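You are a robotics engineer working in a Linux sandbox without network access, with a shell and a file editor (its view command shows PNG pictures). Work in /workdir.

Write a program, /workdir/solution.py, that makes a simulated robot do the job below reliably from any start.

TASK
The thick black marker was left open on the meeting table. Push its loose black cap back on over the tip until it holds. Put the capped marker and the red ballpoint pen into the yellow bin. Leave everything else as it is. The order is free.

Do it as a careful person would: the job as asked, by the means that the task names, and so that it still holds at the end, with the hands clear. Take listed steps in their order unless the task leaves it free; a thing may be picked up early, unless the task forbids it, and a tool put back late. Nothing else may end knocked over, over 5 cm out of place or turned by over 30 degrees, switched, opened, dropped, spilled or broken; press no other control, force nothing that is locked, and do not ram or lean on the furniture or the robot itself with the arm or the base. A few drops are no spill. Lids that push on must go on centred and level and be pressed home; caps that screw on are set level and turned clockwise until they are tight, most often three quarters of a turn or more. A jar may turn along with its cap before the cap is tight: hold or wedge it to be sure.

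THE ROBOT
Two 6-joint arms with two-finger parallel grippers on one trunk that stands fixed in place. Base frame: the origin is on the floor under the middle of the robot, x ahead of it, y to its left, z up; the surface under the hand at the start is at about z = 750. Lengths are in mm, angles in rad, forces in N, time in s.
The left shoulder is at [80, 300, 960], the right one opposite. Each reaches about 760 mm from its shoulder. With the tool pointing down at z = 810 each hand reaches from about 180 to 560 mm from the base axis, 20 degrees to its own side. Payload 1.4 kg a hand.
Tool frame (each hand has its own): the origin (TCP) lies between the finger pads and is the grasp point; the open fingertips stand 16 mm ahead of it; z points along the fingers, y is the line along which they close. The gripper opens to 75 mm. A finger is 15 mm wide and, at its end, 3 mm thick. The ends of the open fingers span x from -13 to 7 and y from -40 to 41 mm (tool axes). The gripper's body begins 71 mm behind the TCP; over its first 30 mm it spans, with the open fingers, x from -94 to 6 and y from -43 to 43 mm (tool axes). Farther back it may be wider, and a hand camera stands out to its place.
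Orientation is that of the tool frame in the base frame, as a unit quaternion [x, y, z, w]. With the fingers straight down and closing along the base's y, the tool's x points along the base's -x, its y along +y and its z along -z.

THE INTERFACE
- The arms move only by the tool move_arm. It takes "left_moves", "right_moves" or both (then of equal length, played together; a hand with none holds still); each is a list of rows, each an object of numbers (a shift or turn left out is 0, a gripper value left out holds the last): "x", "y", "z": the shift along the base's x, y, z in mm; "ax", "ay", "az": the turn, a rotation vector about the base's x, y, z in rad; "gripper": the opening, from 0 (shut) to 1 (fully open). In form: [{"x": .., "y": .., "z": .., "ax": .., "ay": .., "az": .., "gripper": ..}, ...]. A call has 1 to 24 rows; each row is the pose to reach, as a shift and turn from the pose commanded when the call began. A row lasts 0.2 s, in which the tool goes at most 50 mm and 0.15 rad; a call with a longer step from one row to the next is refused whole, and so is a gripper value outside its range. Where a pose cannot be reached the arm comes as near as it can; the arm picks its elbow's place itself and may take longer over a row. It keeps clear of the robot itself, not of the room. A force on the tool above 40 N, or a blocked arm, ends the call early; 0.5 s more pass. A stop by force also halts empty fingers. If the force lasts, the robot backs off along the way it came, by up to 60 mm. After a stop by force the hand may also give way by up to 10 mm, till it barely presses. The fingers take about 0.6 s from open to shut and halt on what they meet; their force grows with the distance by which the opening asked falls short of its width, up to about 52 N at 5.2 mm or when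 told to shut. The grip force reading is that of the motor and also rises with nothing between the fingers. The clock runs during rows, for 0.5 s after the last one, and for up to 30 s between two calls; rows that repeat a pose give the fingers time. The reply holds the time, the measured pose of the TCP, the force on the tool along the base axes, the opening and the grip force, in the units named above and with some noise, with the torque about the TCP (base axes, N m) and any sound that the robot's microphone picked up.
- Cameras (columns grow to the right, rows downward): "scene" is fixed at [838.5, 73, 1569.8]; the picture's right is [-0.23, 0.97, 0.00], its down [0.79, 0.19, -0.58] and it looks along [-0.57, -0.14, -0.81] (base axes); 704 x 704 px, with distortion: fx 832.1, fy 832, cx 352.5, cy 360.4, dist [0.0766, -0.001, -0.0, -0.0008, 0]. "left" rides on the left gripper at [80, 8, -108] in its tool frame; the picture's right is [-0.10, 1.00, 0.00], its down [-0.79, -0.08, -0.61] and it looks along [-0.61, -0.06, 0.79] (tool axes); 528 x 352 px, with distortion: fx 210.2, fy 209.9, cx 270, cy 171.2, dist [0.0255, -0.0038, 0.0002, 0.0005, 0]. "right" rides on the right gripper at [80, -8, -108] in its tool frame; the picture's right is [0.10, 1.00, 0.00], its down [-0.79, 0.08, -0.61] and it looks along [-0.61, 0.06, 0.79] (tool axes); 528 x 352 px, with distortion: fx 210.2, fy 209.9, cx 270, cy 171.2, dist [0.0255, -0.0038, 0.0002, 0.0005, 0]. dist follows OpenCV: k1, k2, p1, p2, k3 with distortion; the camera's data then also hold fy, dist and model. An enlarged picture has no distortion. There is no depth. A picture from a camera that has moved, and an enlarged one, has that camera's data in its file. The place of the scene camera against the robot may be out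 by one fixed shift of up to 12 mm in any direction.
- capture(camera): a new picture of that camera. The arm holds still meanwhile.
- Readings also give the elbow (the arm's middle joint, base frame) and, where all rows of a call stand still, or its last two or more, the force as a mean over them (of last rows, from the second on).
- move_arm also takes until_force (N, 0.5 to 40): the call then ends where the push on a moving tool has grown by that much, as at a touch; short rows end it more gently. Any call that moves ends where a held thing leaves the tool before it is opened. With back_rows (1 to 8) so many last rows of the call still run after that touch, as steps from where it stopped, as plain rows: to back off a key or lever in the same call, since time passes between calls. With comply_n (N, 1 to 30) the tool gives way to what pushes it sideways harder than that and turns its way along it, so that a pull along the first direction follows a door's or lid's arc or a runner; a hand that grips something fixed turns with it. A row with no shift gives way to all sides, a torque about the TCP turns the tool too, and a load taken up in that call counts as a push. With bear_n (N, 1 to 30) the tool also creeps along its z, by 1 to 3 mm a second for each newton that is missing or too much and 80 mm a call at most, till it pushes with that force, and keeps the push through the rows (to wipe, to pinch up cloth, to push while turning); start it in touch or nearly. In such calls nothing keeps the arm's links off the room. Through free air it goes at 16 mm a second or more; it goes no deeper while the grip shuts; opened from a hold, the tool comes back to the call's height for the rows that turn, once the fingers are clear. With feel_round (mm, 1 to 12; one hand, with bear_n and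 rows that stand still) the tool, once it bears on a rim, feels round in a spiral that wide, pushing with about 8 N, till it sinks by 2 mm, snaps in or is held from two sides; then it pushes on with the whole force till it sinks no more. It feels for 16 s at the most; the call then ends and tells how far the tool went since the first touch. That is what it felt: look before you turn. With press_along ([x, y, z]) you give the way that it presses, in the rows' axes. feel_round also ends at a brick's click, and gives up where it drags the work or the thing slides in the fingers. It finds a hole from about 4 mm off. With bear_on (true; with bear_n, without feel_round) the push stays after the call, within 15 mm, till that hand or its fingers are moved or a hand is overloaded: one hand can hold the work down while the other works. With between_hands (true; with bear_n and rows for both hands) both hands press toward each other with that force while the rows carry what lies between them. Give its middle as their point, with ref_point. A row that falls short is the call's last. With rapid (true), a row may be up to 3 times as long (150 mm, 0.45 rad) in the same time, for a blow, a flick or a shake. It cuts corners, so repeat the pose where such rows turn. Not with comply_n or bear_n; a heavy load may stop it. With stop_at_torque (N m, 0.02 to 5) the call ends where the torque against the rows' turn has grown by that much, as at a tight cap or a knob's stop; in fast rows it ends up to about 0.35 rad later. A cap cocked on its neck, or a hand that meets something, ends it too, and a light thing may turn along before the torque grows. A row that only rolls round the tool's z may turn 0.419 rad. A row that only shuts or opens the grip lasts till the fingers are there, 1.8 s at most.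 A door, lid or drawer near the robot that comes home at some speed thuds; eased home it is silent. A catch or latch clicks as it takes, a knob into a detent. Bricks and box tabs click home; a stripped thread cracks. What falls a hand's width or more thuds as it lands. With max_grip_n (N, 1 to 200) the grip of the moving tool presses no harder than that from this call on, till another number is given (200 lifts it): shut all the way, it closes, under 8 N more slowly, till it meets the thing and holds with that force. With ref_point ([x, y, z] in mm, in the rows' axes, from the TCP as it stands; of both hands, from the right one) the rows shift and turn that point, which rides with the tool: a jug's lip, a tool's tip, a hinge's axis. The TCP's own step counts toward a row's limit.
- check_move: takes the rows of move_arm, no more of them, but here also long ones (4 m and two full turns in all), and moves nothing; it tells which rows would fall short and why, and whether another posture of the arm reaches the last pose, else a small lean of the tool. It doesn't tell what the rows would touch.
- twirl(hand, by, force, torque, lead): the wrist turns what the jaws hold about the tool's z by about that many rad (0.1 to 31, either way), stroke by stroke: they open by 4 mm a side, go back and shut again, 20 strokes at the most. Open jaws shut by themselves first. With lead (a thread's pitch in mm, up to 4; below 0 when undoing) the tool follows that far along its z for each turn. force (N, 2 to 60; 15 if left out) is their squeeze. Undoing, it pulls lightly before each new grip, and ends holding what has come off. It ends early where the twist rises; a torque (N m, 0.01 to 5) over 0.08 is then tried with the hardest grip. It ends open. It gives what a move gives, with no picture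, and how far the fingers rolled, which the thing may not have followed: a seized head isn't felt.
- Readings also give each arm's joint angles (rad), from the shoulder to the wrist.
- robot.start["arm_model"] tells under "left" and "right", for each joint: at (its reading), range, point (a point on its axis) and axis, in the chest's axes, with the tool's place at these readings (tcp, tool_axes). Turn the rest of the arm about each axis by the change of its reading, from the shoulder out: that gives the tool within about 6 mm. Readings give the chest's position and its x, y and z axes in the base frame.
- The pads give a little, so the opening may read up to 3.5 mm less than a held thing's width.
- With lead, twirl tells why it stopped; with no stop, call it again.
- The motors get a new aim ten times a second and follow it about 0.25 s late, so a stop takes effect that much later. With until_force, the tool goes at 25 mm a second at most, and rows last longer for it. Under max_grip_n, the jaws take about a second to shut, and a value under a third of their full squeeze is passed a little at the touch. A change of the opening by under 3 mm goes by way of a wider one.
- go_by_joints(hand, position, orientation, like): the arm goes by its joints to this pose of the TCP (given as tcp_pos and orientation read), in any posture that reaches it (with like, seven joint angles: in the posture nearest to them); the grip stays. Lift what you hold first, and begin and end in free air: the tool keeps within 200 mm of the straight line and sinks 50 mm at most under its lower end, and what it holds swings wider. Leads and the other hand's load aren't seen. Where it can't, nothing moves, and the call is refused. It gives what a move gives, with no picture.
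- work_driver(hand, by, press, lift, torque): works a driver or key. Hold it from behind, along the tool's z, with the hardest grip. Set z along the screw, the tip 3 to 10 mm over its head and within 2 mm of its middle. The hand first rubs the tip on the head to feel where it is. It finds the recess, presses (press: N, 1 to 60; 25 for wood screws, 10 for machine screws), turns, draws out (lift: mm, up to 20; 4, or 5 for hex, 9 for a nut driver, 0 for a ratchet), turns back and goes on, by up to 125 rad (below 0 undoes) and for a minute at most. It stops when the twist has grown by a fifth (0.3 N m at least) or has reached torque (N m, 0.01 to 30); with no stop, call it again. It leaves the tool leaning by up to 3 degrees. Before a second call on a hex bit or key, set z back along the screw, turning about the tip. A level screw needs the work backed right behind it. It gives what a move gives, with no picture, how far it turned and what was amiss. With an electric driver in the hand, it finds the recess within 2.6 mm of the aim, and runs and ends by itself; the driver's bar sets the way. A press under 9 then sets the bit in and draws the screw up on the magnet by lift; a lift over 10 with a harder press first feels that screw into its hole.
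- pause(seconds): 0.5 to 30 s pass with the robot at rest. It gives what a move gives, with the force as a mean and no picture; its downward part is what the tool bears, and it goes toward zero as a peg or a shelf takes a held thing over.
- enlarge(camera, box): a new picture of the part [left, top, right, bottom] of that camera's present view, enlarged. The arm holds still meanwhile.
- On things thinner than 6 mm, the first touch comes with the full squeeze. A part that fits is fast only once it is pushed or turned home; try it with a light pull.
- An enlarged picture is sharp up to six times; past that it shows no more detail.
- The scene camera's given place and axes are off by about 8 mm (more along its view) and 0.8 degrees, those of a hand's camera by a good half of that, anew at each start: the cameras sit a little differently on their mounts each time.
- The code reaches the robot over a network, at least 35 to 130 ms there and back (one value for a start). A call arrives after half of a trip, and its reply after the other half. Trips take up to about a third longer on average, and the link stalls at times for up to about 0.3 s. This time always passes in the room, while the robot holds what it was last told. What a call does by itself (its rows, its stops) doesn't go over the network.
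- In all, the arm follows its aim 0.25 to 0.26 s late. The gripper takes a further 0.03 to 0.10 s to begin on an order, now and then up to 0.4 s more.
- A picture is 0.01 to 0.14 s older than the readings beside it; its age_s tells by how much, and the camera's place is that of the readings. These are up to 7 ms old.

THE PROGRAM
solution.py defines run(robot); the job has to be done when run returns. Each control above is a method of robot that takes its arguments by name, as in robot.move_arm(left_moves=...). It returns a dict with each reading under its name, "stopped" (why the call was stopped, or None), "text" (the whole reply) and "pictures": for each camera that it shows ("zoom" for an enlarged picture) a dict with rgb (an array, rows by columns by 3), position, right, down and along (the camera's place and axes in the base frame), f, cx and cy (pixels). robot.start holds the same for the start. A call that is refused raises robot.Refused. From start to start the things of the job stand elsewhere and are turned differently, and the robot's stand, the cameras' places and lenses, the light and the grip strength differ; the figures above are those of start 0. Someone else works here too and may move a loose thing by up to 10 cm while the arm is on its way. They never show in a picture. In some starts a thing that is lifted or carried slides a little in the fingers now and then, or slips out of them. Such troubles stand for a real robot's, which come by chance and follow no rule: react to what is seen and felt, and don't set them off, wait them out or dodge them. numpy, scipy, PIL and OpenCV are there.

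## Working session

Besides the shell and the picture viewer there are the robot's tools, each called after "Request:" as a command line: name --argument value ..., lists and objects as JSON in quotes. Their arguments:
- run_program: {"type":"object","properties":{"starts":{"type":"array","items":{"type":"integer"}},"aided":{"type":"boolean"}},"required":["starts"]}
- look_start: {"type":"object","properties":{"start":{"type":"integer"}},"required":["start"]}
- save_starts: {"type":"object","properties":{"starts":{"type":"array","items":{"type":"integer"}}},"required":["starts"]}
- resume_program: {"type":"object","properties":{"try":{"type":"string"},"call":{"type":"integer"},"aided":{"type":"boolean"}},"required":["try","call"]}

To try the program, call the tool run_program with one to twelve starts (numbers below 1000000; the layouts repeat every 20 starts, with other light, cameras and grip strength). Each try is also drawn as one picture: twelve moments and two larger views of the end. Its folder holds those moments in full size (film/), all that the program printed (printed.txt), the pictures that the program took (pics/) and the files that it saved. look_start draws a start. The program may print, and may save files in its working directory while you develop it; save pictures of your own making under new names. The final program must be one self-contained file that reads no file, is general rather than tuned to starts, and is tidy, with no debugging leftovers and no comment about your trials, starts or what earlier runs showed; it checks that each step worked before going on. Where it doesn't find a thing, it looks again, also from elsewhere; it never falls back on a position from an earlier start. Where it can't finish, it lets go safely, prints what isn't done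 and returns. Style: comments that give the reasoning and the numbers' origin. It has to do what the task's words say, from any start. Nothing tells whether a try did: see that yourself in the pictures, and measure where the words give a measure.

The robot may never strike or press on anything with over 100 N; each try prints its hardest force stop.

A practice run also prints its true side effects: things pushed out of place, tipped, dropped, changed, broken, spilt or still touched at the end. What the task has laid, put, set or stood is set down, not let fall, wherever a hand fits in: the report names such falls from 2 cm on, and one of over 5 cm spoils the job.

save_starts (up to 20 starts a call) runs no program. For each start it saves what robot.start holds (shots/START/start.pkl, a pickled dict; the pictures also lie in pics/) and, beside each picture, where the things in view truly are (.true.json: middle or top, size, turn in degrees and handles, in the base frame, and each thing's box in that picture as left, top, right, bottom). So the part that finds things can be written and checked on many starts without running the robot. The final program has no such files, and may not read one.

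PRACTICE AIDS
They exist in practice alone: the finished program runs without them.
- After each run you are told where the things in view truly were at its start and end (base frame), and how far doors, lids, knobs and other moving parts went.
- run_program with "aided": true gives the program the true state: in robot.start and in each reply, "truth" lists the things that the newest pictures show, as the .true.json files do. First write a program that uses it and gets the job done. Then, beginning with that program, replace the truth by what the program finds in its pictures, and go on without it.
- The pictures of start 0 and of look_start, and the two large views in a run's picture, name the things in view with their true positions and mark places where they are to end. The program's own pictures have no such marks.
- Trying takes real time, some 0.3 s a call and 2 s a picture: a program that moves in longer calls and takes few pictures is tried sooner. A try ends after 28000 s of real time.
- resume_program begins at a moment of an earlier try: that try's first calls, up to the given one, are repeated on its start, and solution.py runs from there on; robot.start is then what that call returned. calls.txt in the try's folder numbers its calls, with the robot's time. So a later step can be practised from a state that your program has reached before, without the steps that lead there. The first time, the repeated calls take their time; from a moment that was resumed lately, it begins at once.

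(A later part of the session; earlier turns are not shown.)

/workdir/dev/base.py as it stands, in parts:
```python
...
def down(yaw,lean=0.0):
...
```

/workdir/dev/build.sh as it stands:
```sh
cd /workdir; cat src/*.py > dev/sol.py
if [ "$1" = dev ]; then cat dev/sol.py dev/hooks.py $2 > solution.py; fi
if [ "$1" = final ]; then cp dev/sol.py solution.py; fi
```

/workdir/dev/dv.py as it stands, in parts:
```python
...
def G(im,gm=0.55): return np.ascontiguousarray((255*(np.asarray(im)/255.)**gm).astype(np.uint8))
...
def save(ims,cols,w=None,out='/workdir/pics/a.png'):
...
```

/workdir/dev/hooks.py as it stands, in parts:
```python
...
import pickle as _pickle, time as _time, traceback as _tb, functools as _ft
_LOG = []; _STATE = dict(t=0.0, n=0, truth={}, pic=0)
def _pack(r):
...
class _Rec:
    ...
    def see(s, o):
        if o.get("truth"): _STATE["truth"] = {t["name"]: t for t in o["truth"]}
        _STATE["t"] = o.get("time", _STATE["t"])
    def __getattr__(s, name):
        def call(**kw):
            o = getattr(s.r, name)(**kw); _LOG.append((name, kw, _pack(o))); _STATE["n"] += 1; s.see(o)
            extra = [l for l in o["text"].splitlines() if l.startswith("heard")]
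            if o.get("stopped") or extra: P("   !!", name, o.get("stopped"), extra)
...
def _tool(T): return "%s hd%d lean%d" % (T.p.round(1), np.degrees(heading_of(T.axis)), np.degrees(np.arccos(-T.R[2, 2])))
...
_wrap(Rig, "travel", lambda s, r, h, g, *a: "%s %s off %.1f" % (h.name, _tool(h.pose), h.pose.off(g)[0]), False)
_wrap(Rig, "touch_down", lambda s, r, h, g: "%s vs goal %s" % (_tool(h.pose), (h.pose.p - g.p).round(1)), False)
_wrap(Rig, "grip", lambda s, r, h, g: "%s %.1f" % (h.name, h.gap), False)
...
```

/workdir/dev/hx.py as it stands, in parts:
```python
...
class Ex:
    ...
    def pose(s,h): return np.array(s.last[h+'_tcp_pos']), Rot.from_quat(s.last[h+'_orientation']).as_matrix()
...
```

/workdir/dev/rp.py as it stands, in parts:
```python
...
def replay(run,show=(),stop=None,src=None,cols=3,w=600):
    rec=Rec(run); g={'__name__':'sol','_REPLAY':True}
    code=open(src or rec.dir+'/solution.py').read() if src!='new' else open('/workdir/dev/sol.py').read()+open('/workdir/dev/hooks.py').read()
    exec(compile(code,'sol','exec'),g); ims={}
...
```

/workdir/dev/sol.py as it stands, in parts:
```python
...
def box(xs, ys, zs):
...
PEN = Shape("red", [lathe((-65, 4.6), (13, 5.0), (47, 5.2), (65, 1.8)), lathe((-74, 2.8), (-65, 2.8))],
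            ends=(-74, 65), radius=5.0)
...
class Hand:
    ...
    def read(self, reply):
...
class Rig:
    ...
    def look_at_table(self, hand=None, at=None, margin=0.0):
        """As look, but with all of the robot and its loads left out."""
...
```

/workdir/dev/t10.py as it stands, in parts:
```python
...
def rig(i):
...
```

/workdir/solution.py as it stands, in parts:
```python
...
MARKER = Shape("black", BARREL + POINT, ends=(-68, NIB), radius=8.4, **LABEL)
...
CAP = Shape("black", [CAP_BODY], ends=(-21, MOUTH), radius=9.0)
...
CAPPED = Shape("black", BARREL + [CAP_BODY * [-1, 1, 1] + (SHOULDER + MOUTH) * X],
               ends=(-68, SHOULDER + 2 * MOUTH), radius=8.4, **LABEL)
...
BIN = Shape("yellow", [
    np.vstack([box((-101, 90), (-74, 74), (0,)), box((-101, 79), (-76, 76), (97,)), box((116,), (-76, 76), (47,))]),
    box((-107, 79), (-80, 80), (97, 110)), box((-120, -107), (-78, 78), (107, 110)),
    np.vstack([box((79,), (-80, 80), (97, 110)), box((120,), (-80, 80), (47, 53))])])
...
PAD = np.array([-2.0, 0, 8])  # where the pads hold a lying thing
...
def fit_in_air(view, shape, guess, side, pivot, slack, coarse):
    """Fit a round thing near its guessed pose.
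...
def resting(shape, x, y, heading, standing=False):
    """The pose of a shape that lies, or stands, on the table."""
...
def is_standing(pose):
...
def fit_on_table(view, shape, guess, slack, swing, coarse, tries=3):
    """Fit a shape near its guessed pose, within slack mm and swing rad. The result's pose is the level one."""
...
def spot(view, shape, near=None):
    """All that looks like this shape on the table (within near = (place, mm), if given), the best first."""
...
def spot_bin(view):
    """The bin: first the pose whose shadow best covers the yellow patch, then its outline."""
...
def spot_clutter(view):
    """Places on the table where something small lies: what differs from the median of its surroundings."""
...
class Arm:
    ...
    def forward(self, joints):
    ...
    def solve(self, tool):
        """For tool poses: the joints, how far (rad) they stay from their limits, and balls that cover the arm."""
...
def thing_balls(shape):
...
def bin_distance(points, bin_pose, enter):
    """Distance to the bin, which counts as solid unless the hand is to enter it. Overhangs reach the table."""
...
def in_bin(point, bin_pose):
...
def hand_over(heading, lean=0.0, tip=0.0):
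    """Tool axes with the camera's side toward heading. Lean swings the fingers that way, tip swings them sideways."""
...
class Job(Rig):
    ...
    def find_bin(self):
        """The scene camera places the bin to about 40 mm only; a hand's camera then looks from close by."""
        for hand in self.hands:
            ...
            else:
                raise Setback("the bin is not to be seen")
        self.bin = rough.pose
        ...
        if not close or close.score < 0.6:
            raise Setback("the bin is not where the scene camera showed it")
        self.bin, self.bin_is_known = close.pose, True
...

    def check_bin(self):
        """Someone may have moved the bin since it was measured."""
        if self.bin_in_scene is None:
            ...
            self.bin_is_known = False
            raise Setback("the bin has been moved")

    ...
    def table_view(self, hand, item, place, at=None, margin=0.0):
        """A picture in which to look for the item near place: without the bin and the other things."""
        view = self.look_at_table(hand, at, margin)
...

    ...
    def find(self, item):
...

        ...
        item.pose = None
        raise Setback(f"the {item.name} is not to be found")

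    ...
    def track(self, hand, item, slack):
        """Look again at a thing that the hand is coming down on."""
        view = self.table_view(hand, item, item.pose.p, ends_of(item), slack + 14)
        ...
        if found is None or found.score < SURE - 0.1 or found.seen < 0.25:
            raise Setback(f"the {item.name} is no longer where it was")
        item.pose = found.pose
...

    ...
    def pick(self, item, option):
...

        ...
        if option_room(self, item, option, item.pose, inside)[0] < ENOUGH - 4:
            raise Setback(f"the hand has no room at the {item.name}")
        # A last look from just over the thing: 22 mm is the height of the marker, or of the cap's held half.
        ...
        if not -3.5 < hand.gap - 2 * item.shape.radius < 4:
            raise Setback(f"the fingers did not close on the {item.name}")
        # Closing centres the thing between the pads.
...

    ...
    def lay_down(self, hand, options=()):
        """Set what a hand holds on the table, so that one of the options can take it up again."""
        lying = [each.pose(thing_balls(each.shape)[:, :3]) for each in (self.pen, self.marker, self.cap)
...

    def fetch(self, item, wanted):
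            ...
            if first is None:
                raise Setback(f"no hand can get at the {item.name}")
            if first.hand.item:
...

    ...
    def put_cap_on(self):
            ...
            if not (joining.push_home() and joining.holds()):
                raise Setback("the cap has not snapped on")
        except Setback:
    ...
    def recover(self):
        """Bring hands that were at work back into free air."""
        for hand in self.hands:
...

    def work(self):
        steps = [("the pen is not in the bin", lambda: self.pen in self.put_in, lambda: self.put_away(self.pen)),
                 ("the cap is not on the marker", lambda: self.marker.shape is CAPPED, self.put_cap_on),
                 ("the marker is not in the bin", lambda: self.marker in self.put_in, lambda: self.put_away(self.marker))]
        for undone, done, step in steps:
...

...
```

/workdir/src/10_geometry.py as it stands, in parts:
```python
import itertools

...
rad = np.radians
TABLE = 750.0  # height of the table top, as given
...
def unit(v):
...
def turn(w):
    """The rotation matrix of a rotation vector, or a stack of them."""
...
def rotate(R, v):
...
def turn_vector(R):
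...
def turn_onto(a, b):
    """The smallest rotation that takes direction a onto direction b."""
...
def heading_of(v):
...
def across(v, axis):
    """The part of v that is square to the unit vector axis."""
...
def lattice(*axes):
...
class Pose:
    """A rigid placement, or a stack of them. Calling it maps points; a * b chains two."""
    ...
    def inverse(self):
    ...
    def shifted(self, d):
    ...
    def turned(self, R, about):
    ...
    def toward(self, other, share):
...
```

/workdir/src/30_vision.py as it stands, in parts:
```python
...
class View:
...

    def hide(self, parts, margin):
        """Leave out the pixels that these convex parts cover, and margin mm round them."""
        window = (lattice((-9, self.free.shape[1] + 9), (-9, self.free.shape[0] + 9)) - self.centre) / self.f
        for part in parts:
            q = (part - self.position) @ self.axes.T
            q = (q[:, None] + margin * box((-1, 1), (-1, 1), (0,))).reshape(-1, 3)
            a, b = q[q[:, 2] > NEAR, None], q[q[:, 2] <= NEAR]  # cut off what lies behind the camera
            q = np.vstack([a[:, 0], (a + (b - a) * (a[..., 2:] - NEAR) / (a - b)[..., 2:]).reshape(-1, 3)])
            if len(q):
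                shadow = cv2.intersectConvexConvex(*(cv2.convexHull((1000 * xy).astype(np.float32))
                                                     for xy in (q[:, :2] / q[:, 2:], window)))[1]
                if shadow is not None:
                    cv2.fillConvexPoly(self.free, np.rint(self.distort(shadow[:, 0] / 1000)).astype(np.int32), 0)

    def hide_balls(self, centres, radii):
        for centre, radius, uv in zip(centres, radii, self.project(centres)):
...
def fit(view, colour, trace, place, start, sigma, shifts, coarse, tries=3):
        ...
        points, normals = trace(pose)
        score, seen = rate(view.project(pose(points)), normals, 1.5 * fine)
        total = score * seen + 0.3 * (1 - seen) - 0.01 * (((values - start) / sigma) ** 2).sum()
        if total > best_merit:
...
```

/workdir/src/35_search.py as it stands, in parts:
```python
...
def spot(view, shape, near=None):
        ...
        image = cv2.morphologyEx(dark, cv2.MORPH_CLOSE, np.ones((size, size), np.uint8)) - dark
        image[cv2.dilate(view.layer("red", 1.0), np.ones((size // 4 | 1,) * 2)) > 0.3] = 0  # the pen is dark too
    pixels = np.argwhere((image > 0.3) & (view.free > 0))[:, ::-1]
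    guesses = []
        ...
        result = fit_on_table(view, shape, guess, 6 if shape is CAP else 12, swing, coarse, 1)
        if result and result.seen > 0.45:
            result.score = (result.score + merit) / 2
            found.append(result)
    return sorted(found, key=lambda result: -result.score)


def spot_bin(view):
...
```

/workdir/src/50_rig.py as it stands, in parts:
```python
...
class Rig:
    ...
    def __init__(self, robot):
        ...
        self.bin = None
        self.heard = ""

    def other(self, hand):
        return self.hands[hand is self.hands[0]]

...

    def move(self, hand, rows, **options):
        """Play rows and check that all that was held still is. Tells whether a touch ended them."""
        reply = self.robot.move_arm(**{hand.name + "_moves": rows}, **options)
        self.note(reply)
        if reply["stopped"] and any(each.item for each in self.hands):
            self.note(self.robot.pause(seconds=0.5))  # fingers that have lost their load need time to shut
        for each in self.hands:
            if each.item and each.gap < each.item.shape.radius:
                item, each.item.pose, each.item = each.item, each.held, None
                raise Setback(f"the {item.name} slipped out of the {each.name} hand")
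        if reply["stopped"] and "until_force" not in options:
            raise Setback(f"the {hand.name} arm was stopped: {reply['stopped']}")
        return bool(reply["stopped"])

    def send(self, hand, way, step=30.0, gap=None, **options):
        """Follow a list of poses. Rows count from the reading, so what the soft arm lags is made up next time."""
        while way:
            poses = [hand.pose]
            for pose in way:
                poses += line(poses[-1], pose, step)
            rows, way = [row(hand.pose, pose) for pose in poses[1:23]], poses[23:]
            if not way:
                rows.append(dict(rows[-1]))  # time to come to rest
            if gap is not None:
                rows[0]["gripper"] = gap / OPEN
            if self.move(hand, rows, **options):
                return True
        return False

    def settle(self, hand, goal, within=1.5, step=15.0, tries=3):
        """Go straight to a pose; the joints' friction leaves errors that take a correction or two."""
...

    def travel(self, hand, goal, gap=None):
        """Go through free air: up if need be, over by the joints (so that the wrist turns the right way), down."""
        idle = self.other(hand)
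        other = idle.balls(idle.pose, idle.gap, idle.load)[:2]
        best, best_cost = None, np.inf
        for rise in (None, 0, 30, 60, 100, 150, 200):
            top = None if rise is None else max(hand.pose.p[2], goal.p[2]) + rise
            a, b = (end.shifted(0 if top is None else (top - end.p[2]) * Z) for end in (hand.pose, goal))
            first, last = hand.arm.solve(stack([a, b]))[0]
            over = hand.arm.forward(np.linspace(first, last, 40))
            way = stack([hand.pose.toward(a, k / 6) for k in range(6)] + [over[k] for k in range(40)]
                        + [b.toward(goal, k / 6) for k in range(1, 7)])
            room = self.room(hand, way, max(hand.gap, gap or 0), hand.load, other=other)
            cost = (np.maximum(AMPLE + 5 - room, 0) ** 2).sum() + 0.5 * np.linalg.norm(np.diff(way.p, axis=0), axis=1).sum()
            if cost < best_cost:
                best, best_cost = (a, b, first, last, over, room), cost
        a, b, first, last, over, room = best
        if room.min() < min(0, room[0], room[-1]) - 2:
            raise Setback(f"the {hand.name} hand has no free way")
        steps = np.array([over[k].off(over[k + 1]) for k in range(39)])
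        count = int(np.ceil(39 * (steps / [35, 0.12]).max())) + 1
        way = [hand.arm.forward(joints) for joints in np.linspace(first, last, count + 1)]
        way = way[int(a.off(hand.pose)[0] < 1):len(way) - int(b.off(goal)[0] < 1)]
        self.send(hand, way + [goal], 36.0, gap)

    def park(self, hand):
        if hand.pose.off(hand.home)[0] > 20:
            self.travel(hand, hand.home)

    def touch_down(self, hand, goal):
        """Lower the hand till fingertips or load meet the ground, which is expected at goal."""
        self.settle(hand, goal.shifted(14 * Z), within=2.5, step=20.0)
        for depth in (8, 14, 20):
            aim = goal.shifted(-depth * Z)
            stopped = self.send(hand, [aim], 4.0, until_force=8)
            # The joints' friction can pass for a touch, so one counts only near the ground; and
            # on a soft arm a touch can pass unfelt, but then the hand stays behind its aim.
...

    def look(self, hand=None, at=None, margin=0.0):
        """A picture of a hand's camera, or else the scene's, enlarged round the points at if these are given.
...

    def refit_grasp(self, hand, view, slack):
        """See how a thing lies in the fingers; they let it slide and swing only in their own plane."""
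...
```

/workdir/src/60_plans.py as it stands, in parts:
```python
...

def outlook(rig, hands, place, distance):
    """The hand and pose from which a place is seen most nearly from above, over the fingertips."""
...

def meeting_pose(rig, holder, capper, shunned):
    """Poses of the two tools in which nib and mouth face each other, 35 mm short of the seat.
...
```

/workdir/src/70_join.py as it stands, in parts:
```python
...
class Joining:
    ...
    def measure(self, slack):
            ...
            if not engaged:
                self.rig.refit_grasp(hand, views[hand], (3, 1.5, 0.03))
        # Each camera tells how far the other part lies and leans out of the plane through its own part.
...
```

```bash
cd /workdir && python3 - <<'E'
p='src/30_vision.py'; s=open(p).read()
old=s[s.index("    def hide(self, parts, margin):"):s.index("    def hide_balls(")]
new='''    def hide(self, parts, margin):
        """Leave out the pixels that these convex parts cover, and margin mm round them."""
        for part in parts:
            q = (part - self.position) @ self.axes.T
            q = (q[:, None] + margin * box((-1, 1), (-1, 1), (0,))).reshape(-1, 3)
            a, b = q[q[:, 2] > NEAR, None], q[q[:, 2] <= NEAR]  # cut off what lies behind the camera
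            q = np.vstack([a[:, 0], (a + (b - a) * (a[..., 2:] - NEAR) / (a - b)[..., 2:]).reshape(-1, 3)])
            if len(q):
                uv = np.rint(self.distort(q[:, :2] / q[:, 2:])).astype(np.int32)
                cv2.fillConvexPoly(self.free, cv2.convexHull(uv), 0)

'''
s=s.replace(old,new)
s=s.replace("        score, seen = rate(view.project(pose(points)), normals, 1.5 * fine)\n",
"        # Shiny plastic mirrors the table along its rim, so the verdict looks some way to either side.\n        score, seen = rate(view.project(pose(points)), normals, max(1.5 * fine, 0.8 * scale))\n")
open(p,'w').write(s)
p='src/35_search.py'; s=open(p).read()
s=s.replace('''        image[cv2.dilate(view.layer("red", 1.0), np.ones((size // 4 | 1,) * 2)) > 0.3] = 0  # the pen is dark too
''','')
s=s.replace('''        if result and result.seen > 0.45:
            result.score = (result.score + merit) / 2
            found.append(result)
''','''        if result and result.seen > 0.45:
            result.score = (result.score + merit) / 2
            spine = view.project(result.seeming(np.outer(np.linspace(*shape.ends, 20), X)))
            if shape is PEN or sample(view.layer("red", 1.0), spine).mean() < 0.15:  # the pen is dark too
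                found.append(result)
''')
open(p,'w').write(s)
E
bash dev/build.sh; cd dev; python3 t16.py | cut -c1-330
```

```text
0 scene p:permanen@15 0.93 [ 9  9 11] [0.01 -0.05] | p:pencil@22 0.63 [16 27 18] [-0.14 0.11] | m:permanen@3 0.96 [ 8  9 11] [-0.01 -0.04] | m:marker c@19 0.95 [3 3 4] [-0.01 -0.03] | m:marker c@19 0.90 [2 2 3] [-0.02 -0.03] | m:permanen@66 0.80 [12 10 12] [0.04 -0.04]
0 right 
2 scene p:permanen@20 0.95 [10  9  9] [0.01 0.01] | p:marker c@19 0.72 [3 4 3] [-0.05 0.03] | p:pencil@42 0.70 [44 52 39] [-0.05 0.08] | m:marker c@32 0.98 [3 4 3] [-0.03 0.03] | m:marker c@24 0.96 [4 6 5] [-0.05 0.03] | m:permanen@31 0.93 [7 7 6] [-0.00 0.03] | m:permanen@36 0.80 [36 30 24] [0.06 0.06]
2 right m:ballpoin@41 0.70 [34 45 45] [-0.08 -0.00]
4 scene p:permanen@6 0.94 [6 7 8] [-0.03 -0.02] | p:parts bi@149 0.71 [20 21 22] [-0.01 -0.01] | p:pencil@12 0.68 [35 37 31] [-0.01 0.05] | m:marker c@6 0.99 [2 3 2] [-0.04 0.03] | m:marker c@1 0.90 [2 3 3] [-0.03 -0.00] | m:parts bi@141 0.81 [3 2 3] [0.02 -0.02] | m:parts bi@207 0.77 [15 17 17] [-0.02 -0.01]
4 right 
6 scene p:permanen@35 0.94 [ 9 10 10] [-0.01 0.00] | p:cable bo@64 0.72 [20 22 20] [-0.02 0.02] | m:marker c@39 0.97 [3 5 4] [-0.03 0.01] | m:marker c@29 0.97 [4 4 5] [-0.02 -0.00] | m:cable bo@107 0.79 [15 17 18] [-0.03 -0.01] | m:cable bo@121 0.77 [88 88 88] [0.00 0.00]
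6 right 
8 scene p:permanen@47 0.91 [ 8 10 13] [-0.04 -0.06] | p:parts bi@202 0.72 [24 28 33] [-0.04 -0.05] | p:pencil@275 0.65 [83 90 99] [-0.03 -0.03] | m:marker c@48 0.99 [2 4 4] [-0.06 -0.00] | m:marker c@34 0.97 [3 5 6] [-0.06 -0.03] | m:permanen@16 0.84 [ 8 10 13] [-0.05 -0.05] | m:permanen@17 0.80 [10 13 17] [-0.05 -0.06]
8 right m:ballpoin@27 0.69 [23 34 38] [-0.09 -0.03]
10 scene p:permanen@14 0.92 [11 12 11] [-0.02 0.01] | p:pencil@34 0.69 [38 41 33] [-0.02 0.06] | m:permanen@26 0.93 [10 10  9] [-0.01 0.01] | m:permanen@41 0.86 [81 82 81] [-0.00 0.00] | m:pencil@40 0.76 [49 48 40] [0.00 0.05] | m:permanen@38 0.74 [30 27 23] [0.02 0.04]
10 right 
12 scene p:permanen@30 0.92 [10 11 14] [-0.03 -0.05] | p:cable bo@70 0.76 [21 24 28] [-0.02 -0.04] | p:cable bo@60 0.71 [26 29 31] [-0.03 -0.02] | m:marker c@23 0.96 [4 5 6] [-0.03 -0.03] | m:marker c@34 0.91 [4 5 6] [-0.03 -0.03] | m:permanen@9 0.85 [ 8  9 11] [-0.02 -0.04] | m:cable bo@113 0.78 [43 46 50] [-0.02 -0.02]
12 right m:ballpoin@19 0.64 [31 42 47] [-0.08 -0.04]
14 scene p:permanen@13 0.95 [13 15 15] [-0.03 -0.01] | p:pencil@16 0.68 [12 30 17] [-0.22 0.17] | m:marker c@15 0.96 [3 4 4] [-0.05 0.01] | m:marker c@25 0.96 [4 5 4] [-0.03 0.01] | m:permanen@22 0.95 [15 16 17] [-0.03 -0.00] | m:permanen@55 0.73 [45 42 39] [0.02 0.02]
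14 right p:cable bo@116 0.68 [41 47 53] [-0.04 -0.03] | m:cable bo@123 0.70 [55 59 65] [-0.02 -0.03]
16 scene p:parts bi@183 0.76 [23 24 26] [-0.02 -0.02] | p:parts bi@194 0.68 [5 5 6] [-0.02 -0.01] | m:marker c@20 0.99 [6 7 7] [-0.02 -0.01] | m:parts bi@191 0.88 [5 5 5] [-0.00 0.00] | m:red pen @309 0.87 [4 3 3] [0.02 -0.02] | m:parts bi@214 0.77 [3 5 6] [-0.06 -0.03]
16 right p:marker c@34 0.62 [3 3 4] [-0.01 -0.03] | m:marker c@8 0.99 [2 3 3] [-0.02 -0.02] | m:marker c@4 0.98 [2 3 4] [-0.02 -0.03]
18 scene p:permanen@4 0.93 [15 16 17] [-0.01 -0.01] | p:pencil@22 0.71 [31 34 27] [-0.03 0.06] | p:pencil@27 0.60 [44 47 39] [-0.02 0.05] | m:permanen@20 0.97 [10 11 12] [-0.02 -0.02] | m:permanen@44 0.90 [65 65 66] [0.00 -0.00] | m:permanen@50 0.78 [23 24 25] [-0.01 -0.01] | m:permanen@54 0.62 [48 44 40] [0.03 0.03]
18 right 
```

```bash
cd /workdir/dev && cat > t17.py <<'E'
from t10 import *
ims=[]
for i in (16,8,3):
    g,th=rig(i); st=g.robot.start
    class RB:
        def capture(s,camera): return st
    g.robot=RB(); v=g.look_at_table(None); im=G(v.rgb); im[v.free==0]=(im[v.free==0]*0.75+np.array([0,0,60])).astype(np.uint8); ims.append(im)
save(ims,3,600)
E
python3 t17.py
```

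```text
(no output)
```

View /workdir/pics/a.png

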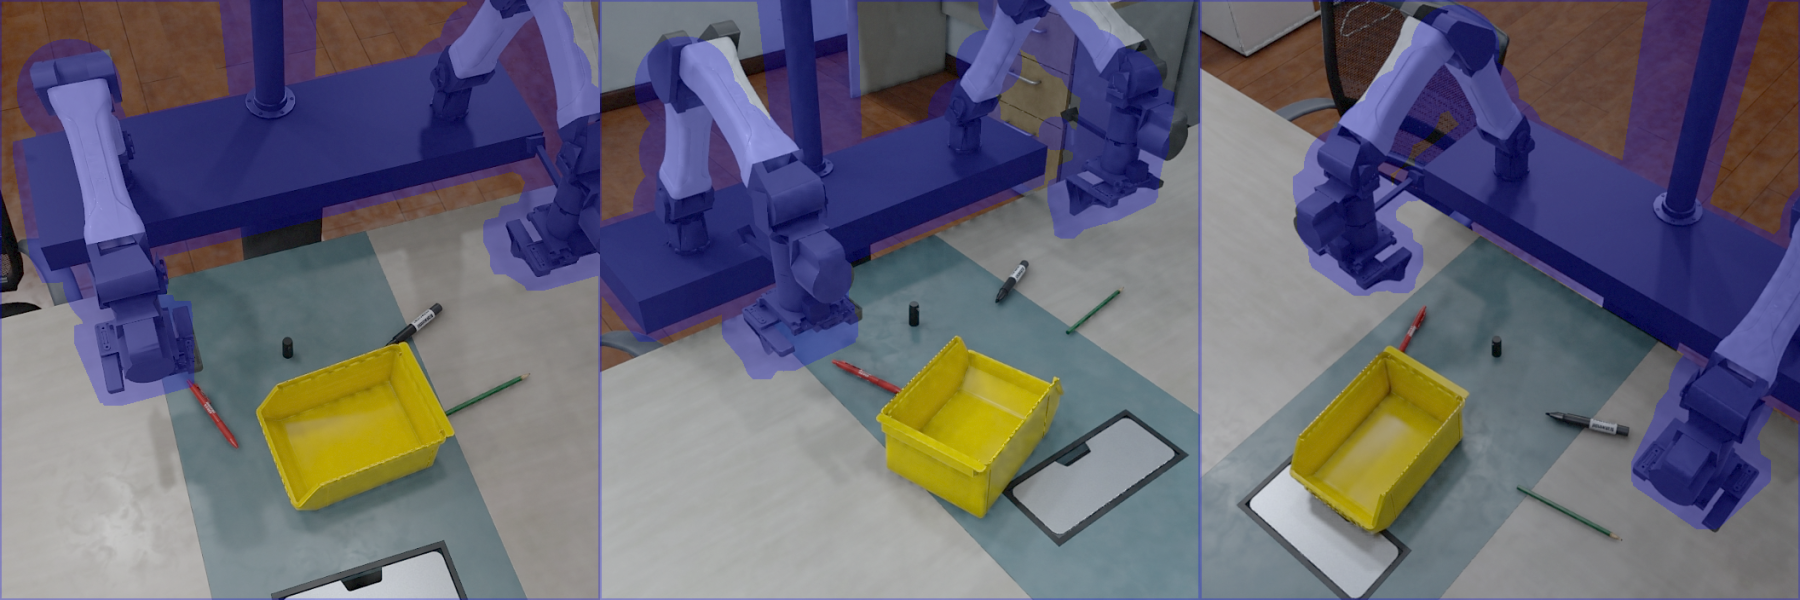

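```bash
cd /workdir && python3 - <<'E'
p='src/50_rig.py'; s=open(p).read()
s=s.replace('''        self.heard = ""

    def other''','''        self.heard = ""
        self.random = np.random.default_rng(0)  # so that a second try at something is not the same as the first

    def other''')
old=s[s.index("    def move(self, hand, rows"):s.index("    def settle(")]
new='''    def move(self, hand, rows, **options):
        """Play rows, and check that they ran to their end and that all that was held still is."""
        reply = self.robot.move_arm(**{hand.name + "_moves": rows}, **options)
        self.note(reply)
        if reply["stopped"] and any(each.item for each in self.hands):
            self.note(self.robot.pause(seconds=0.5))  # fingers that have lost their load need time to shut
        for each in self.hands:
            if each.item and each.gap < each.item.shape.radius:
                item, each.item.pose, each.item = each.item, each.held, None
                raise Setback(f"the {item.name} slipped out of the {each.name} hand")
        if reply["stopped"]:
            raise Setback(f"the {hand.name} arm was stopped: {reply['stopped']}")

    def send(self, hand, way, step=30.0, gap=None):
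        """Follow a list of poses. Rows count from the reading, so what the soft arm lags is made up next time."""
        while way:
            poses = [hand.pose]
            for pose in way:
                poses += line(poses[-1], pose, step)
            now, way = poses[1:24], poses[24:]
            rows = [row(hand.pose, pose) for pose in (now if way else now + now[-1:])]  # one more, to come to rest
            if gap is not None:
                rows[0]["gripper"] = gap / OPEN
            self.move(hand, rows)
            distance, angle = hand.pose.off(now[-1])
            if distance > 35 or angle > 0.25:  # several times what the soft joints account for
                raise Setback(f"the {hand.name} arm does not get where it is sent")

'''
s=s.replace(old,new)
old=s[s.index("    def travel(self"):s.index("    def park(")]
new='''    def travel(self, hand, goal, gap=None):
        """Go through free air: up if need be, over by the joints (so that the wrist turns the right way), down."""
        idle = self.other(hand)
        other = idle.balls(idle.pose, idle.gap, idle.load)[:2]

        def route(rise, bulge):
            top = max(hand.pose.p[2], goal.p[2]) + rise
            a, b = (end.shifted(max(top - end.p[2], 0) * Z) for end in (hand.pose, goal))
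            first, last = hand.arm.solve(stack([a, b]))[0]
            share = np.linspace(0, 1, 60)[:, None]
            over = hand.arm.forward(first + share * (last - first) + 4 * share * (1 - share) * bulge)
            way = stack([hand.pose.toward(a, k / 8) for k in range(8)] + [over[k] for k in range(60)]
                        + [b.toward(goal, k / 8) for k in range(1, 9)])
            room = self.room(hand, way, max(hand.gap, gap or 0), hand.load, other=other)
            length = np.linalg.norm(np.diff(way.p, axis=0), axis=1).sum()
            return (np.maximum(AMPLE + 5 - room, 0) ** 2).sum() + 0.8 * length, way, room.min(), min(room[0], room[-1])

        routes = [route(rise, 0.0) for rise in (-np.inf, 0, 30, 60, 100, 150)]
        _, way, room, at_ends = min(routes, key=lambda each: each[0])
        if room < min(AMPLE - 10, at_ends - 2):  # try detours
            routes += [route(self.random.uniform(-60, 120), self.random.normal(0, 0.3, 6)) for _ in range(80)]
            _, way, room, at_ends = min(routes, key=lambda each: each[0])
        if room < min(0, at_ends) - 2:
            raise Setback(f"the {hand.name} hand has no free way")
        stops = [hand.pose]  # as few as keep to the route
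        for k in range(1, len(way.p) - 1):
            distance, angle = stops[-1].off(way[k + 1])
            if distance > 36 or angle > 0.125:
                stops.append(way[k])
        self.send(hand, stops[1:] + [goal], 36.0, gap)

'''
s=s.replace(old,new)
old=s[s.index("    def touch_down("):s.index("    def look(self")]
new='''    def touch_down(self, hand, goal):
        """Lower the hand till fingertips or load meet the ground, which is expected at goal."""
        self.settle(hand, goal.shifted(10 * Z), within=2.5, step=20.0)
        # A stop on force would be fooled by the joints' friction; a bearing push allows for it.
        self.move(hand, [{"z": 0}] * 8, bear_n=3, press_along=[0, 0, -1])

'''
s=s.replace(old,new)
old=s[s.index("    def refit_grasp("):]
new='''    def refit_grasp(self, hand, view):
        """See how a thing lies in the fingers; they let it slide and swing only in their own plane."""
        pad = hand.pose(PAD)
        pivot = pad - across(pad - hand.held.p, hand.held.axis)
        best = None
        for along, aside, swing in ((3, 1.5, 0.03), (24, 8, 0.4)):
            found = fit_in_air(view, hand.item.shape, hand.held, hand.pose.R[:, 1], pivot,
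                               (along, 1, aside, swing, 0.02), 1.5)
            if found and found.seen > 0.1 and found.score > (best.score + 0.03 if best else 0.5):
                best = found
            if best and best.score > 0.93:
                break
        if best:
            hand.grasp = hand.pose.inverse() * best.pose
        return best is not None

    def check_grasp(self, hand):
        return self.refit_grasp(hand, self.look(hand, hand.held(np.outer(hand.item.shape.ends, X)), 30))
'''
s=s.replace(old,new)
open(p,'w').write(s)

p='src/70_join.py'; s=open(p).read()
s=s.replace("self.rig.refit_grasp(hand, views[hand], (3, 1.5, 0.03))","self.rig.refit_grasp(hand, views[hand])")
open(p,'w').write(s)

p='src/60_plans.py'; s=open(p).read()
old=s[s.index("def outlook("):s.index("def meeting_pose(")]
new='''def outlook(rig, place, distance, slant):
    """The hand and pose from which a place is seen over the fingertips, about slant rad from straight above."""
    heading, lean, more = lattice(np.arange(24) * np.pi / 12, rad([-12, 0, 15, 30, 42]), (0, 50, 100, 160)).T
    R = hand_over(heading, lean)
    tools = Pose(place - rotate(R, np.column_stack([0 * more + 20, 0 * more, distance + more])), R)
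    best = []
    for hand in rig.hands:
        sight = (tools * hand.mount).p - place
        room = rig.room(hand, tools, OPEN, hand.load)
        merit = (np.minimum(room, AMPLE + 10) - 25 * np.abs(np.arccos(unit(sight)[:, 2]) - slant) - 0.05 * more
                 - 0.01 * np.linalg.norm(tools.p - hand.home.p, axis=1) - 25 * bool(hand.item)
                 - 2 * np.linalg.norm(turn_vector(R @ hand.pose.R.T), axis=1) + rig.random.uniform(0, 3, len(more)))
        if rig.bin:  # its walls must not stand in the way
            beam = place + np.linspace(0.1, 0.7, 7)[:, None, None] * sight
            merit += 0.4 * np.minimum(bin_distance(beam, rig.bin, True).min(0), 40)
        merit[room < ENOUGH + 7] = -np.inf
        best.append((merit.max(), hand, tools[merit.argmax()]))
    merit, hand, pose = max(best, key=lambda each: each[0])
    return (hand, pose) if merit > -np.inf else None


'''
s=s.replace(old,new)
open(p,'w').write(s)
E
cat > src/80_job.py <<'E'


# ---------------------------------------------------------------- the job

SURE = 0.8  # score of a thing's outline from close by; what only looks like it stays under this
PATIENCE = 8  # setbacks after which a step is given up
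# Places to look at when the scene camera does not show a thing; each look covers about 250 mm.
SEARCH = [np.array([x, y, TABLE]) for x, y in ((350, 0), (350, 200), (350, -200), (260, 100), (260, -100),
                                               (520, 220), (520, -260), (320, 400), (320, -400), (560, 0))]


def ends_of(shape, pose):
    return pose(np.outer(shape.ends, X))


class Job(Rig):
    def __init__(self, robot):
        super().__init__(robot)
        self.pen, self.marker, self.cap = Item("pen", PEN), Item("marker", MARKER), Item("cap", CAP)
        self.bin_is_known = False
        self.bin_in_scene = None
        self.clutter = None
        self.put_in = []  # what has been seen lying in the bin
        self.meetings = []

    def holder_of(self, item):
        return next((hand for hand in self.hands if hand.item is item), None)

    def go(self, hand, goal, gap=None):
        self.park(self.other(hand))
        self.travel(hand, goal, gap)

    def overlook(self, place, distance=110.0, slant=0.0):
        """Bring a hand's camera over a place. Gives that hand, or None if neither can get there."""
        choice = outlook(self, place, distance, slant)
        if choice is None:
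            return None
        hand, pose = choice
        self.go(hand, pose, None if hand.item else OPEN)
        return hand

    # ---- the bin

    def find_bin(self):
        """The scene camera places the bin to about 40 mm only; a hand's camera then looks from close by."""
        for hand in self.hands:
            self.park(hand)
        scene = self.look_at_table()
        rough = spot_bin(scene)
        from_scene = rough is not None and rough.score > 0.6
        if not from_scene:
            self.bin = None
            for place in SEARCH:
                rough = spot_bin(self.look_at_table(self.overlook(place + 150 * X, 260)))
                if rough and rough.score > 0.6 and rough.seen > 0.5:
                    break
            else:
                raise Setback("the bin is not to be seen")
        self.bin = rough.pose
        view = self.look_at_table(self.overlook(self.bin.p + 60 * Z, 190))
        close = fit_on_table(view, BIN, self.bin, 45, 0.1, 9.0)
        close = close and fit_on_table(view, BIN, close.pose, 9, 0.04, 3.0)
        if not close or close.score < 0.6:
            raise Setback("the bin is not where the scene camera showed it")
        self.bin, self.bin_is_known, self.bin_in_scene = close.pose, True, None
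        if from_scene:  # so that the scene camera's hints agree with the hands from now on
            self.scene = self.scene.shifted(close.pose.p - rough.pose.p)
            scene.position = scene.pivot = self.scene.p
            self.bin_in_scene = rough.seeming.shifted(close.pose.p - rough.pose.p)
        if self.clutter is None:
            self.clutter = spot_clutter(scene)

    def check_bin(self):
        """Someone may have moved the bin since it was measured."""
        if self.bin_in_scene is None:
            return
        found = fit_on_table(self.look_at_table(), BIN, self.bin_in_scene, 12, 0.04, 4.0)
        if found and found.seen > 0.25 and (found.score < 0.5 or found.seeming.off(self.bin_in_scene)[0] > 12):
            self.bin_is_known = False
            raise Setback("the bin has been moved")

    # ---- finding things

    def table_view(self, hand, item, place, at=None, margin=0.0):
        """A picture in which to look for the item near place: without the bin and the other things."""
        view = self.look_at_table(hand, at, margin)
        if place is None or not in_bin(place, self.bin):
            view.hide([self.bin(part) for part in BIN.parts], 3)
        if item is self.cap and self.marker.pose and not self.holder_of(self.marker):
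            view.hide([self.marker.pose(part) for part in MARKER.parts + MARKER.blank], 6)
        return view

    def likely_places(self, item):
        """Where a thing was last, where the scene camera sees its like, and then all over."""
        last = [item.pose.p * [1, 1, 0] + TABLE * Z] if item.pose else []
        yield from last
        for hand in self.hands:
            self.park(hand)
        self.check_bin()
        yield from [found.pose.p for found in spot(self.table_view(None, item, None), item.shape)[:3]
                    if found.score > SURE]
        yield from sorted(SEARCH + [self.bin.p], key=lambda place: sum(np.linalg.norm(place - p) for p in last))

    def find(self, item):
        # From straight above, the standing cap shows only its shiny top; from 45 degrees it looks like a lying one.
        slant = rad(27) if item is self.cap else 0.0
        visited = []
        for place in self.likely_places(item):
            for _ in range(2):  # a second look follows up what the first shows farther off
                if place is None or any(np.linalg.norm(place - before) < 40 for before in visited):
                    break
                visited.append(place)
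                hand, lead = self.overlook(place, slant=slant), None
                for found in spot(self.table_view(hand, item, place), item.shape)[:3] if hand else ():
                    if np.linalg.norm(found.pose.p - place) < 75:
                        if found.score > 0.6 and self.confirm(hand, item, found.pose):
                            return
                    elif lead is None and found.score > SURE - 0.05:
                        lead = found.pose.p
                place = lead
        item.pose = None
        raise Setback(f"the {item.name} is not to be found")

    def confirm(self, hand, item, guess):
        """An enlarged picture tells whether it is the thing, which way round it lies, and whether the cap is still on."""
        view = self.table_view(hand, item, guess.p, ends_of(item.shape, guess), 30)
        guesses = [found.pose for found in spot(view, item.shape, (guess.p, 40))[:3]] + [guess]
        guesses += [pose * Pose(sum(item.shape.ends) * X, turn(np.pi * Z)) for pose in guesses if not is_standing(pose)]
        fits = [fit_on_table(view, item.shape, pose, 3, 0 if is_standing(pose) else 0.04, 1.5, 1) for pose in guesses]
        best = max((found for found in fits if found and found.seen > 0.6), key=lambda found: found.score, default=None)
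        if best and item.shape is CAPPED:
            bare = fit_on_table(view, MARKER, best.pose, 6, 0.04, 1.5)
            if bare.score > max(best.score + 0.1, SURE):
                item.shape, item.pose = MARKER, bare.pose
                raise Setback("the cap has come off")
        # In the bin, walls and neighbours spoil the outline, and nothing lies there that could be mistaken.
        if best is None or best.score < SURE - 0.2 * in_bin(best.pose.p, self.bin):
            return False
        item.pose = best.pose
        return True

    def track(self, hand, item, slack):
        """Look again at a thing that the hand is coming down on."""
        view = self.table_view(hand, item, item.pose.p, ends_of(item.shape, item.pose), slack + 14)
        swing = 0 if is_standing(item.pose) else slack / 150
        found = fit_on_table(view, item.shape, item.pose, slack, swing, 1.0 + slack / 12)
        if found is None or found.score < SURE - 0.1 or found.seen < 0.25:
            raise Setback(f"the {item.name} is no longer where it was")
        item.pose = found.pose
        return found.seeming

    # ---- taking up and setting down

    def pick(self, item, option):
        hand, standing, inside = option.hand, is_standing(item.pose), in_bin(item.pose.p, self.bin)

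        def goal(share=0.0):
            tool = item.pose * option.grasp.inverse()
            return tool.shifted(share * way_out(tool, inside))

        self.go(hand, goal(1.0), 2 * item.shape.radius + SPREAD)
        self.check_bin()
        self.track(hand, item, 20)
        if option_room(self, item, option, item.pose, inside)[0] < ENOUGH - 4:
            raise Setback(f"the hand has no room at the {item.name}")
        # A last look from just over the thing: 24 mm is the height of the marker, or of the cap's held half.
        self.settle(hand, goal((34 if standing else 24) / way_out(hand.pose, inside)[2]), within=3.0)
        seeming = self.track(hand, item, 8)
        if standing:
            self.settle(hand, goal(), within=2.0, step=8.0)
            seeming = self.track(hand, item, 6)
            self.settle(hand, goal(), within=2.0, step=8.0)
        else:
            self.touch_down(hand, goal())
        grasp = hand.pose.inverse() * seeming
        self.grip(hand, 0.0)
        # The pads give, so the opening reads up to 3.5 mm less than the width; a clip adds 4 mm.
        if not -3.5 < hand.gap - 2 * item.shape.radius < 5:
            raise Setback(f"the fingers did not close on the {item.name}")
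        # Closing centres the thing between the pads.
        pad = PAD - across(PAD - grasp.p, grasp.axis)
        hand.item = item
        hand.grasp = grasp.turned(turn_onto(grasp.axis, unit(grasp.axis * [1, 0, 1])), pad).shifted(-pad[1] * Y)
        self.clutter = self.clutter[cdist(self.clutter, item.pose(thing_balls(item.shape)[:, :3])).min(1) > 35]
        self.send(hand, [hand.pose.shifted(way_out(hand.pose, inside))], 12.0)
        self.check_grasp(hand)

    def let_go(self, hand, inside):
        item, hand.item = hand.item, None
        pose = hand.held
        heading = heading_of(pose.R[:, 1] if is_standing(pose) else pose.axis)
        item.pose = resting(item.shape, *pose.p[:2], heading, is_standing(pose))
        self.grip(hand, hand.gap + LET_GO)
        out = hand.pose.shifted(way_out(hand.pose, inside))
        self.send(hand, [hand.pose.toward(out, share) for share in (0.08, 0.2, 0.4, 1)])

    def lay_down(self, hand, options=()):
        """Set what a hand holds on the table, so that one of the options can take it up again."""
        lying = [each.pose(thing_balls(each.shape)[:, :3]) for each in (self.pen, self.marker, self.cap)
                 if each.pose and not self.holder_of(each)]
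        pose = place_on_table(self, hand, np.vstack([self.clutter] + lying), options)
        goal = pose * hand.grasp.inverse()
        self.go(hand, goal.shifted(way_out(goal, False)))
        self.check_bin()
        self.check_grasp(hand)
        self.touch_down(hand, pose * hand.grasp.inverse())
        self.let_go(hand, False)

    def fetch(self, item, wanted):
        """Take up a thing just found in one of the wanted grasps; if none suits how it lies, lay it otherwise."""
        option = best_option(self, item, wanted)
        free = [hand for hand in self.hands if not hand.item]
        taken = option or best_option(self, item, any_options(item, free)) or best_option(
            self, item, any_options(item, self.hands))
        if taken is None:
            raise Setback(f"no hand can get at the {item.name}")
        if taken.hand.item:
            self.lay_down(taken.hand)
        self.pick(item, taken)
        if option is None:
            self.lay_down(taken.hand, wanted)

    # ---- the steps of the job; each is called till its aim is reached

    def put_away(self, item):
        if not self.holder_of(item):
            self.find(item)
            if in_bin(item.pose.p, self.bin):
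                self.put_in.append(item)
            else:
                self.fetch(item, binning_options(self, item, self.put_in))
            return
        hand = self.holder_of(item)
        pose, room = place_in_bin(self, hand, item, hand.grasp, self.put_in)
        if room < ENOUGH + 6:
            options = binning_options(self, item, self.put_in)
            if max((each.limit for each in options), default=0) > max(room + 4, ENOUGH) or room < 2:
                return self.lay_down(hand, options)
        goal, inside = pose * hand.grasp.inverse(), self.bin.inverse() * pose
        self.go(hand, goal.shifted(way_out(goal, True)))
        self.check_bin()
        self.check_grasp(hand)
        found = fit_on_table(self.look_at_table(hand), BIN, self.bin, 12, 0.04, 3.0)
        if found and found.score > 0.6 and found.seen > 0.2:
            self.bin = found.pose
        goal = self.bin * inside * hand.grasp.inverse()
        if work_room(self, hand, goal, hand.gap + LET_GO, hand.load, True)[0] < min(room - 3, ENOUGH):
            return  # bin or grasp are not as planned for
        self.settle(hand, goal.shifted(way_out(goal, True)), within=3.0)
        self.send(hand, [goal.shifted(0.5 * way_out(goal, True))], 20.0)
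        self.touch_down(hand, goal)
        self.let_go(hand, True)

    def put_cap_on(self):
        holder, capper = self.holder_of(self.marker), self.holder_of(self.cap)
        if not holder:
            self.find(self.marker)
            hand = self.other(capper) if capper else self.hands[int(self.marker.pose.p[1] < 0)]
            return self.fetch(self.marker, joining_options(self.marker, hand))
        if not capper:
            self.find(self.cap)
            return self.fetch(self.cap, joining_options(self.cap, self.other(holder)))
        frame, hold, bring = meeting_pose(self, holder, capper, self.meetings)
        self.meetings.append(frame)
        self.go(holder, hold)
        self.settle(holder, hold, within=4.0)
        joining = Joining(self, holder, capper)
        self.travel(capper, bring.shifted(60 * frame.axis))
        self.check_grasp(holder)
        self.check_grasp(capper)
        try:
            self.settle(capper, joining.aim(18), within=2.0)
            joining.line_up()
            if not (joining.push_home() and joining.holds()):
                raise Setback("the cap has not snapped on")
        except Setback:
            joining.withdraw(40 - joining.errors()[0])
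            raise
        capper.item = self.cap.pose = None
        self.marker.shape = CAPPED
        self.grip(capper, 45.0)
        joining.withdraw(50)
        self.park(capper)
        self.check_grasp(holder)

    def recover(self):
        """Bring hands that were at work back into free air."""
        for hand in self.hands:
            if not hand.item and hand.gap < 25:
                self.grip(hand, 30.0)
            inside = self.bin is not None and in_bin(hand.pose.p, self.bin)
            height = TABLE + (150 if inside or not self.bin_is_known else 70) - hand.pose.p[2]
            if height > 20:
                out = way_out(hand.pose, inside)
                self.send(hand, [hand.pose.shifted(out * height / out[2])], 20.0)

    def open_steps(self):
        steps = {}
        if self.pen not in self.put_in:
            steps["the pen is not in the bin"] = lambda: self.put_away(self.pen)
        if self.marker.shape is MARKER:
            steps["the cap is not on the marker"] = self.put_cap_on
        elif self.marker not in self.put_in:
            steps["the marker is not in the bin"] = lambda: self.put_away(self.marker)
        return steps

    def attempt(self, action):
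        try:
            action()
        except (Setback, self.robot.Refused) as setback:
            print(f"Setback: {setback}.")
            return False
        return True

    def work(self):
        tries, fine = collections.Counter(), True
        while True:
            name, step = next(((name, step) for name, step in self.open_steps().items() if tries[name] < PATIENCE),
                              (None, None))
            if name is None:
                break
            fine = ((fine or self.attempt(self.recover)) and (self.bin_is_known or self.attempt(self.find_bin))
                    and self.attempt(step))
            tries[name] += 0.25 if fine else 1  # so that a step which goes round in circles ends too
        self.attempt(self.recover)
        for hand in self.hands:
            for _ in range(3):
                if hand.item:
                    self.attempt(lambda: self.lay_down(hand))
            self.attempt(lambda: self.park(hand))
        for name in self.open_steps():
            print(f"Not done: {name}.")


def run(robot):
    Job(robot).work()
E
sed -i 's/^import itertools/import collections\nimport itertools/' src/10_geometry.py; head -5 src/10_geometry.py; ls src
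python3 - <<'E'
p='/workdir/dev/hooks.py'; s=open(p).read()
s=s.replace('''{t["name"]: t for t in o["truth"]}''','''{**_STATE["truth"], **{t["name"]: t for t in o["truth"] if t["centre"][1] < 560}}''')
s=s.replace('''"%s vs goal %s" % (_tool(h.pose), (h.pose.p - g.p).round(1))''','''"%s vs goal %s F %s" % (_tool(h.pose), (h.pose.p - g.p).round(1), _LOG[-1][2][h.name + "_contact_force"])''')
s=s.replace('''extra = [l for l in o["text"].splitlines() if l.startswith("heard")]''','''extra = [l[:150] for l in o["text"].splitlines() if l.startswith("heard") or "out of reach" in l]''')
s=s.replace('''            o = getattr(s.r, name)(**kw);''','''            if _STATE["n"] >= _MAX: raise KeyboardInterrupt("call budget")
            o = getattr(s.r, name)(**kw);''')
s=s.replace("_LOG = [];","_MAX = 330; _LOG = [];")
open(p,'w').write(s)
E
bash dev/build.sh dev; python3 -c "import ast;ast.parse(open('/workdir/solution.py').read())"; sed -i 's/^_MAX = 330/_MAX = 60/' solution.py
```

```text
import collections
import itertools

import cv2
import numpy as np
10_geometry.py
20_shapes.py
30_vision.py
35_search.py
40_arms.py
50_rig.py
60_plans.py
70_join.py
80_job.py
```

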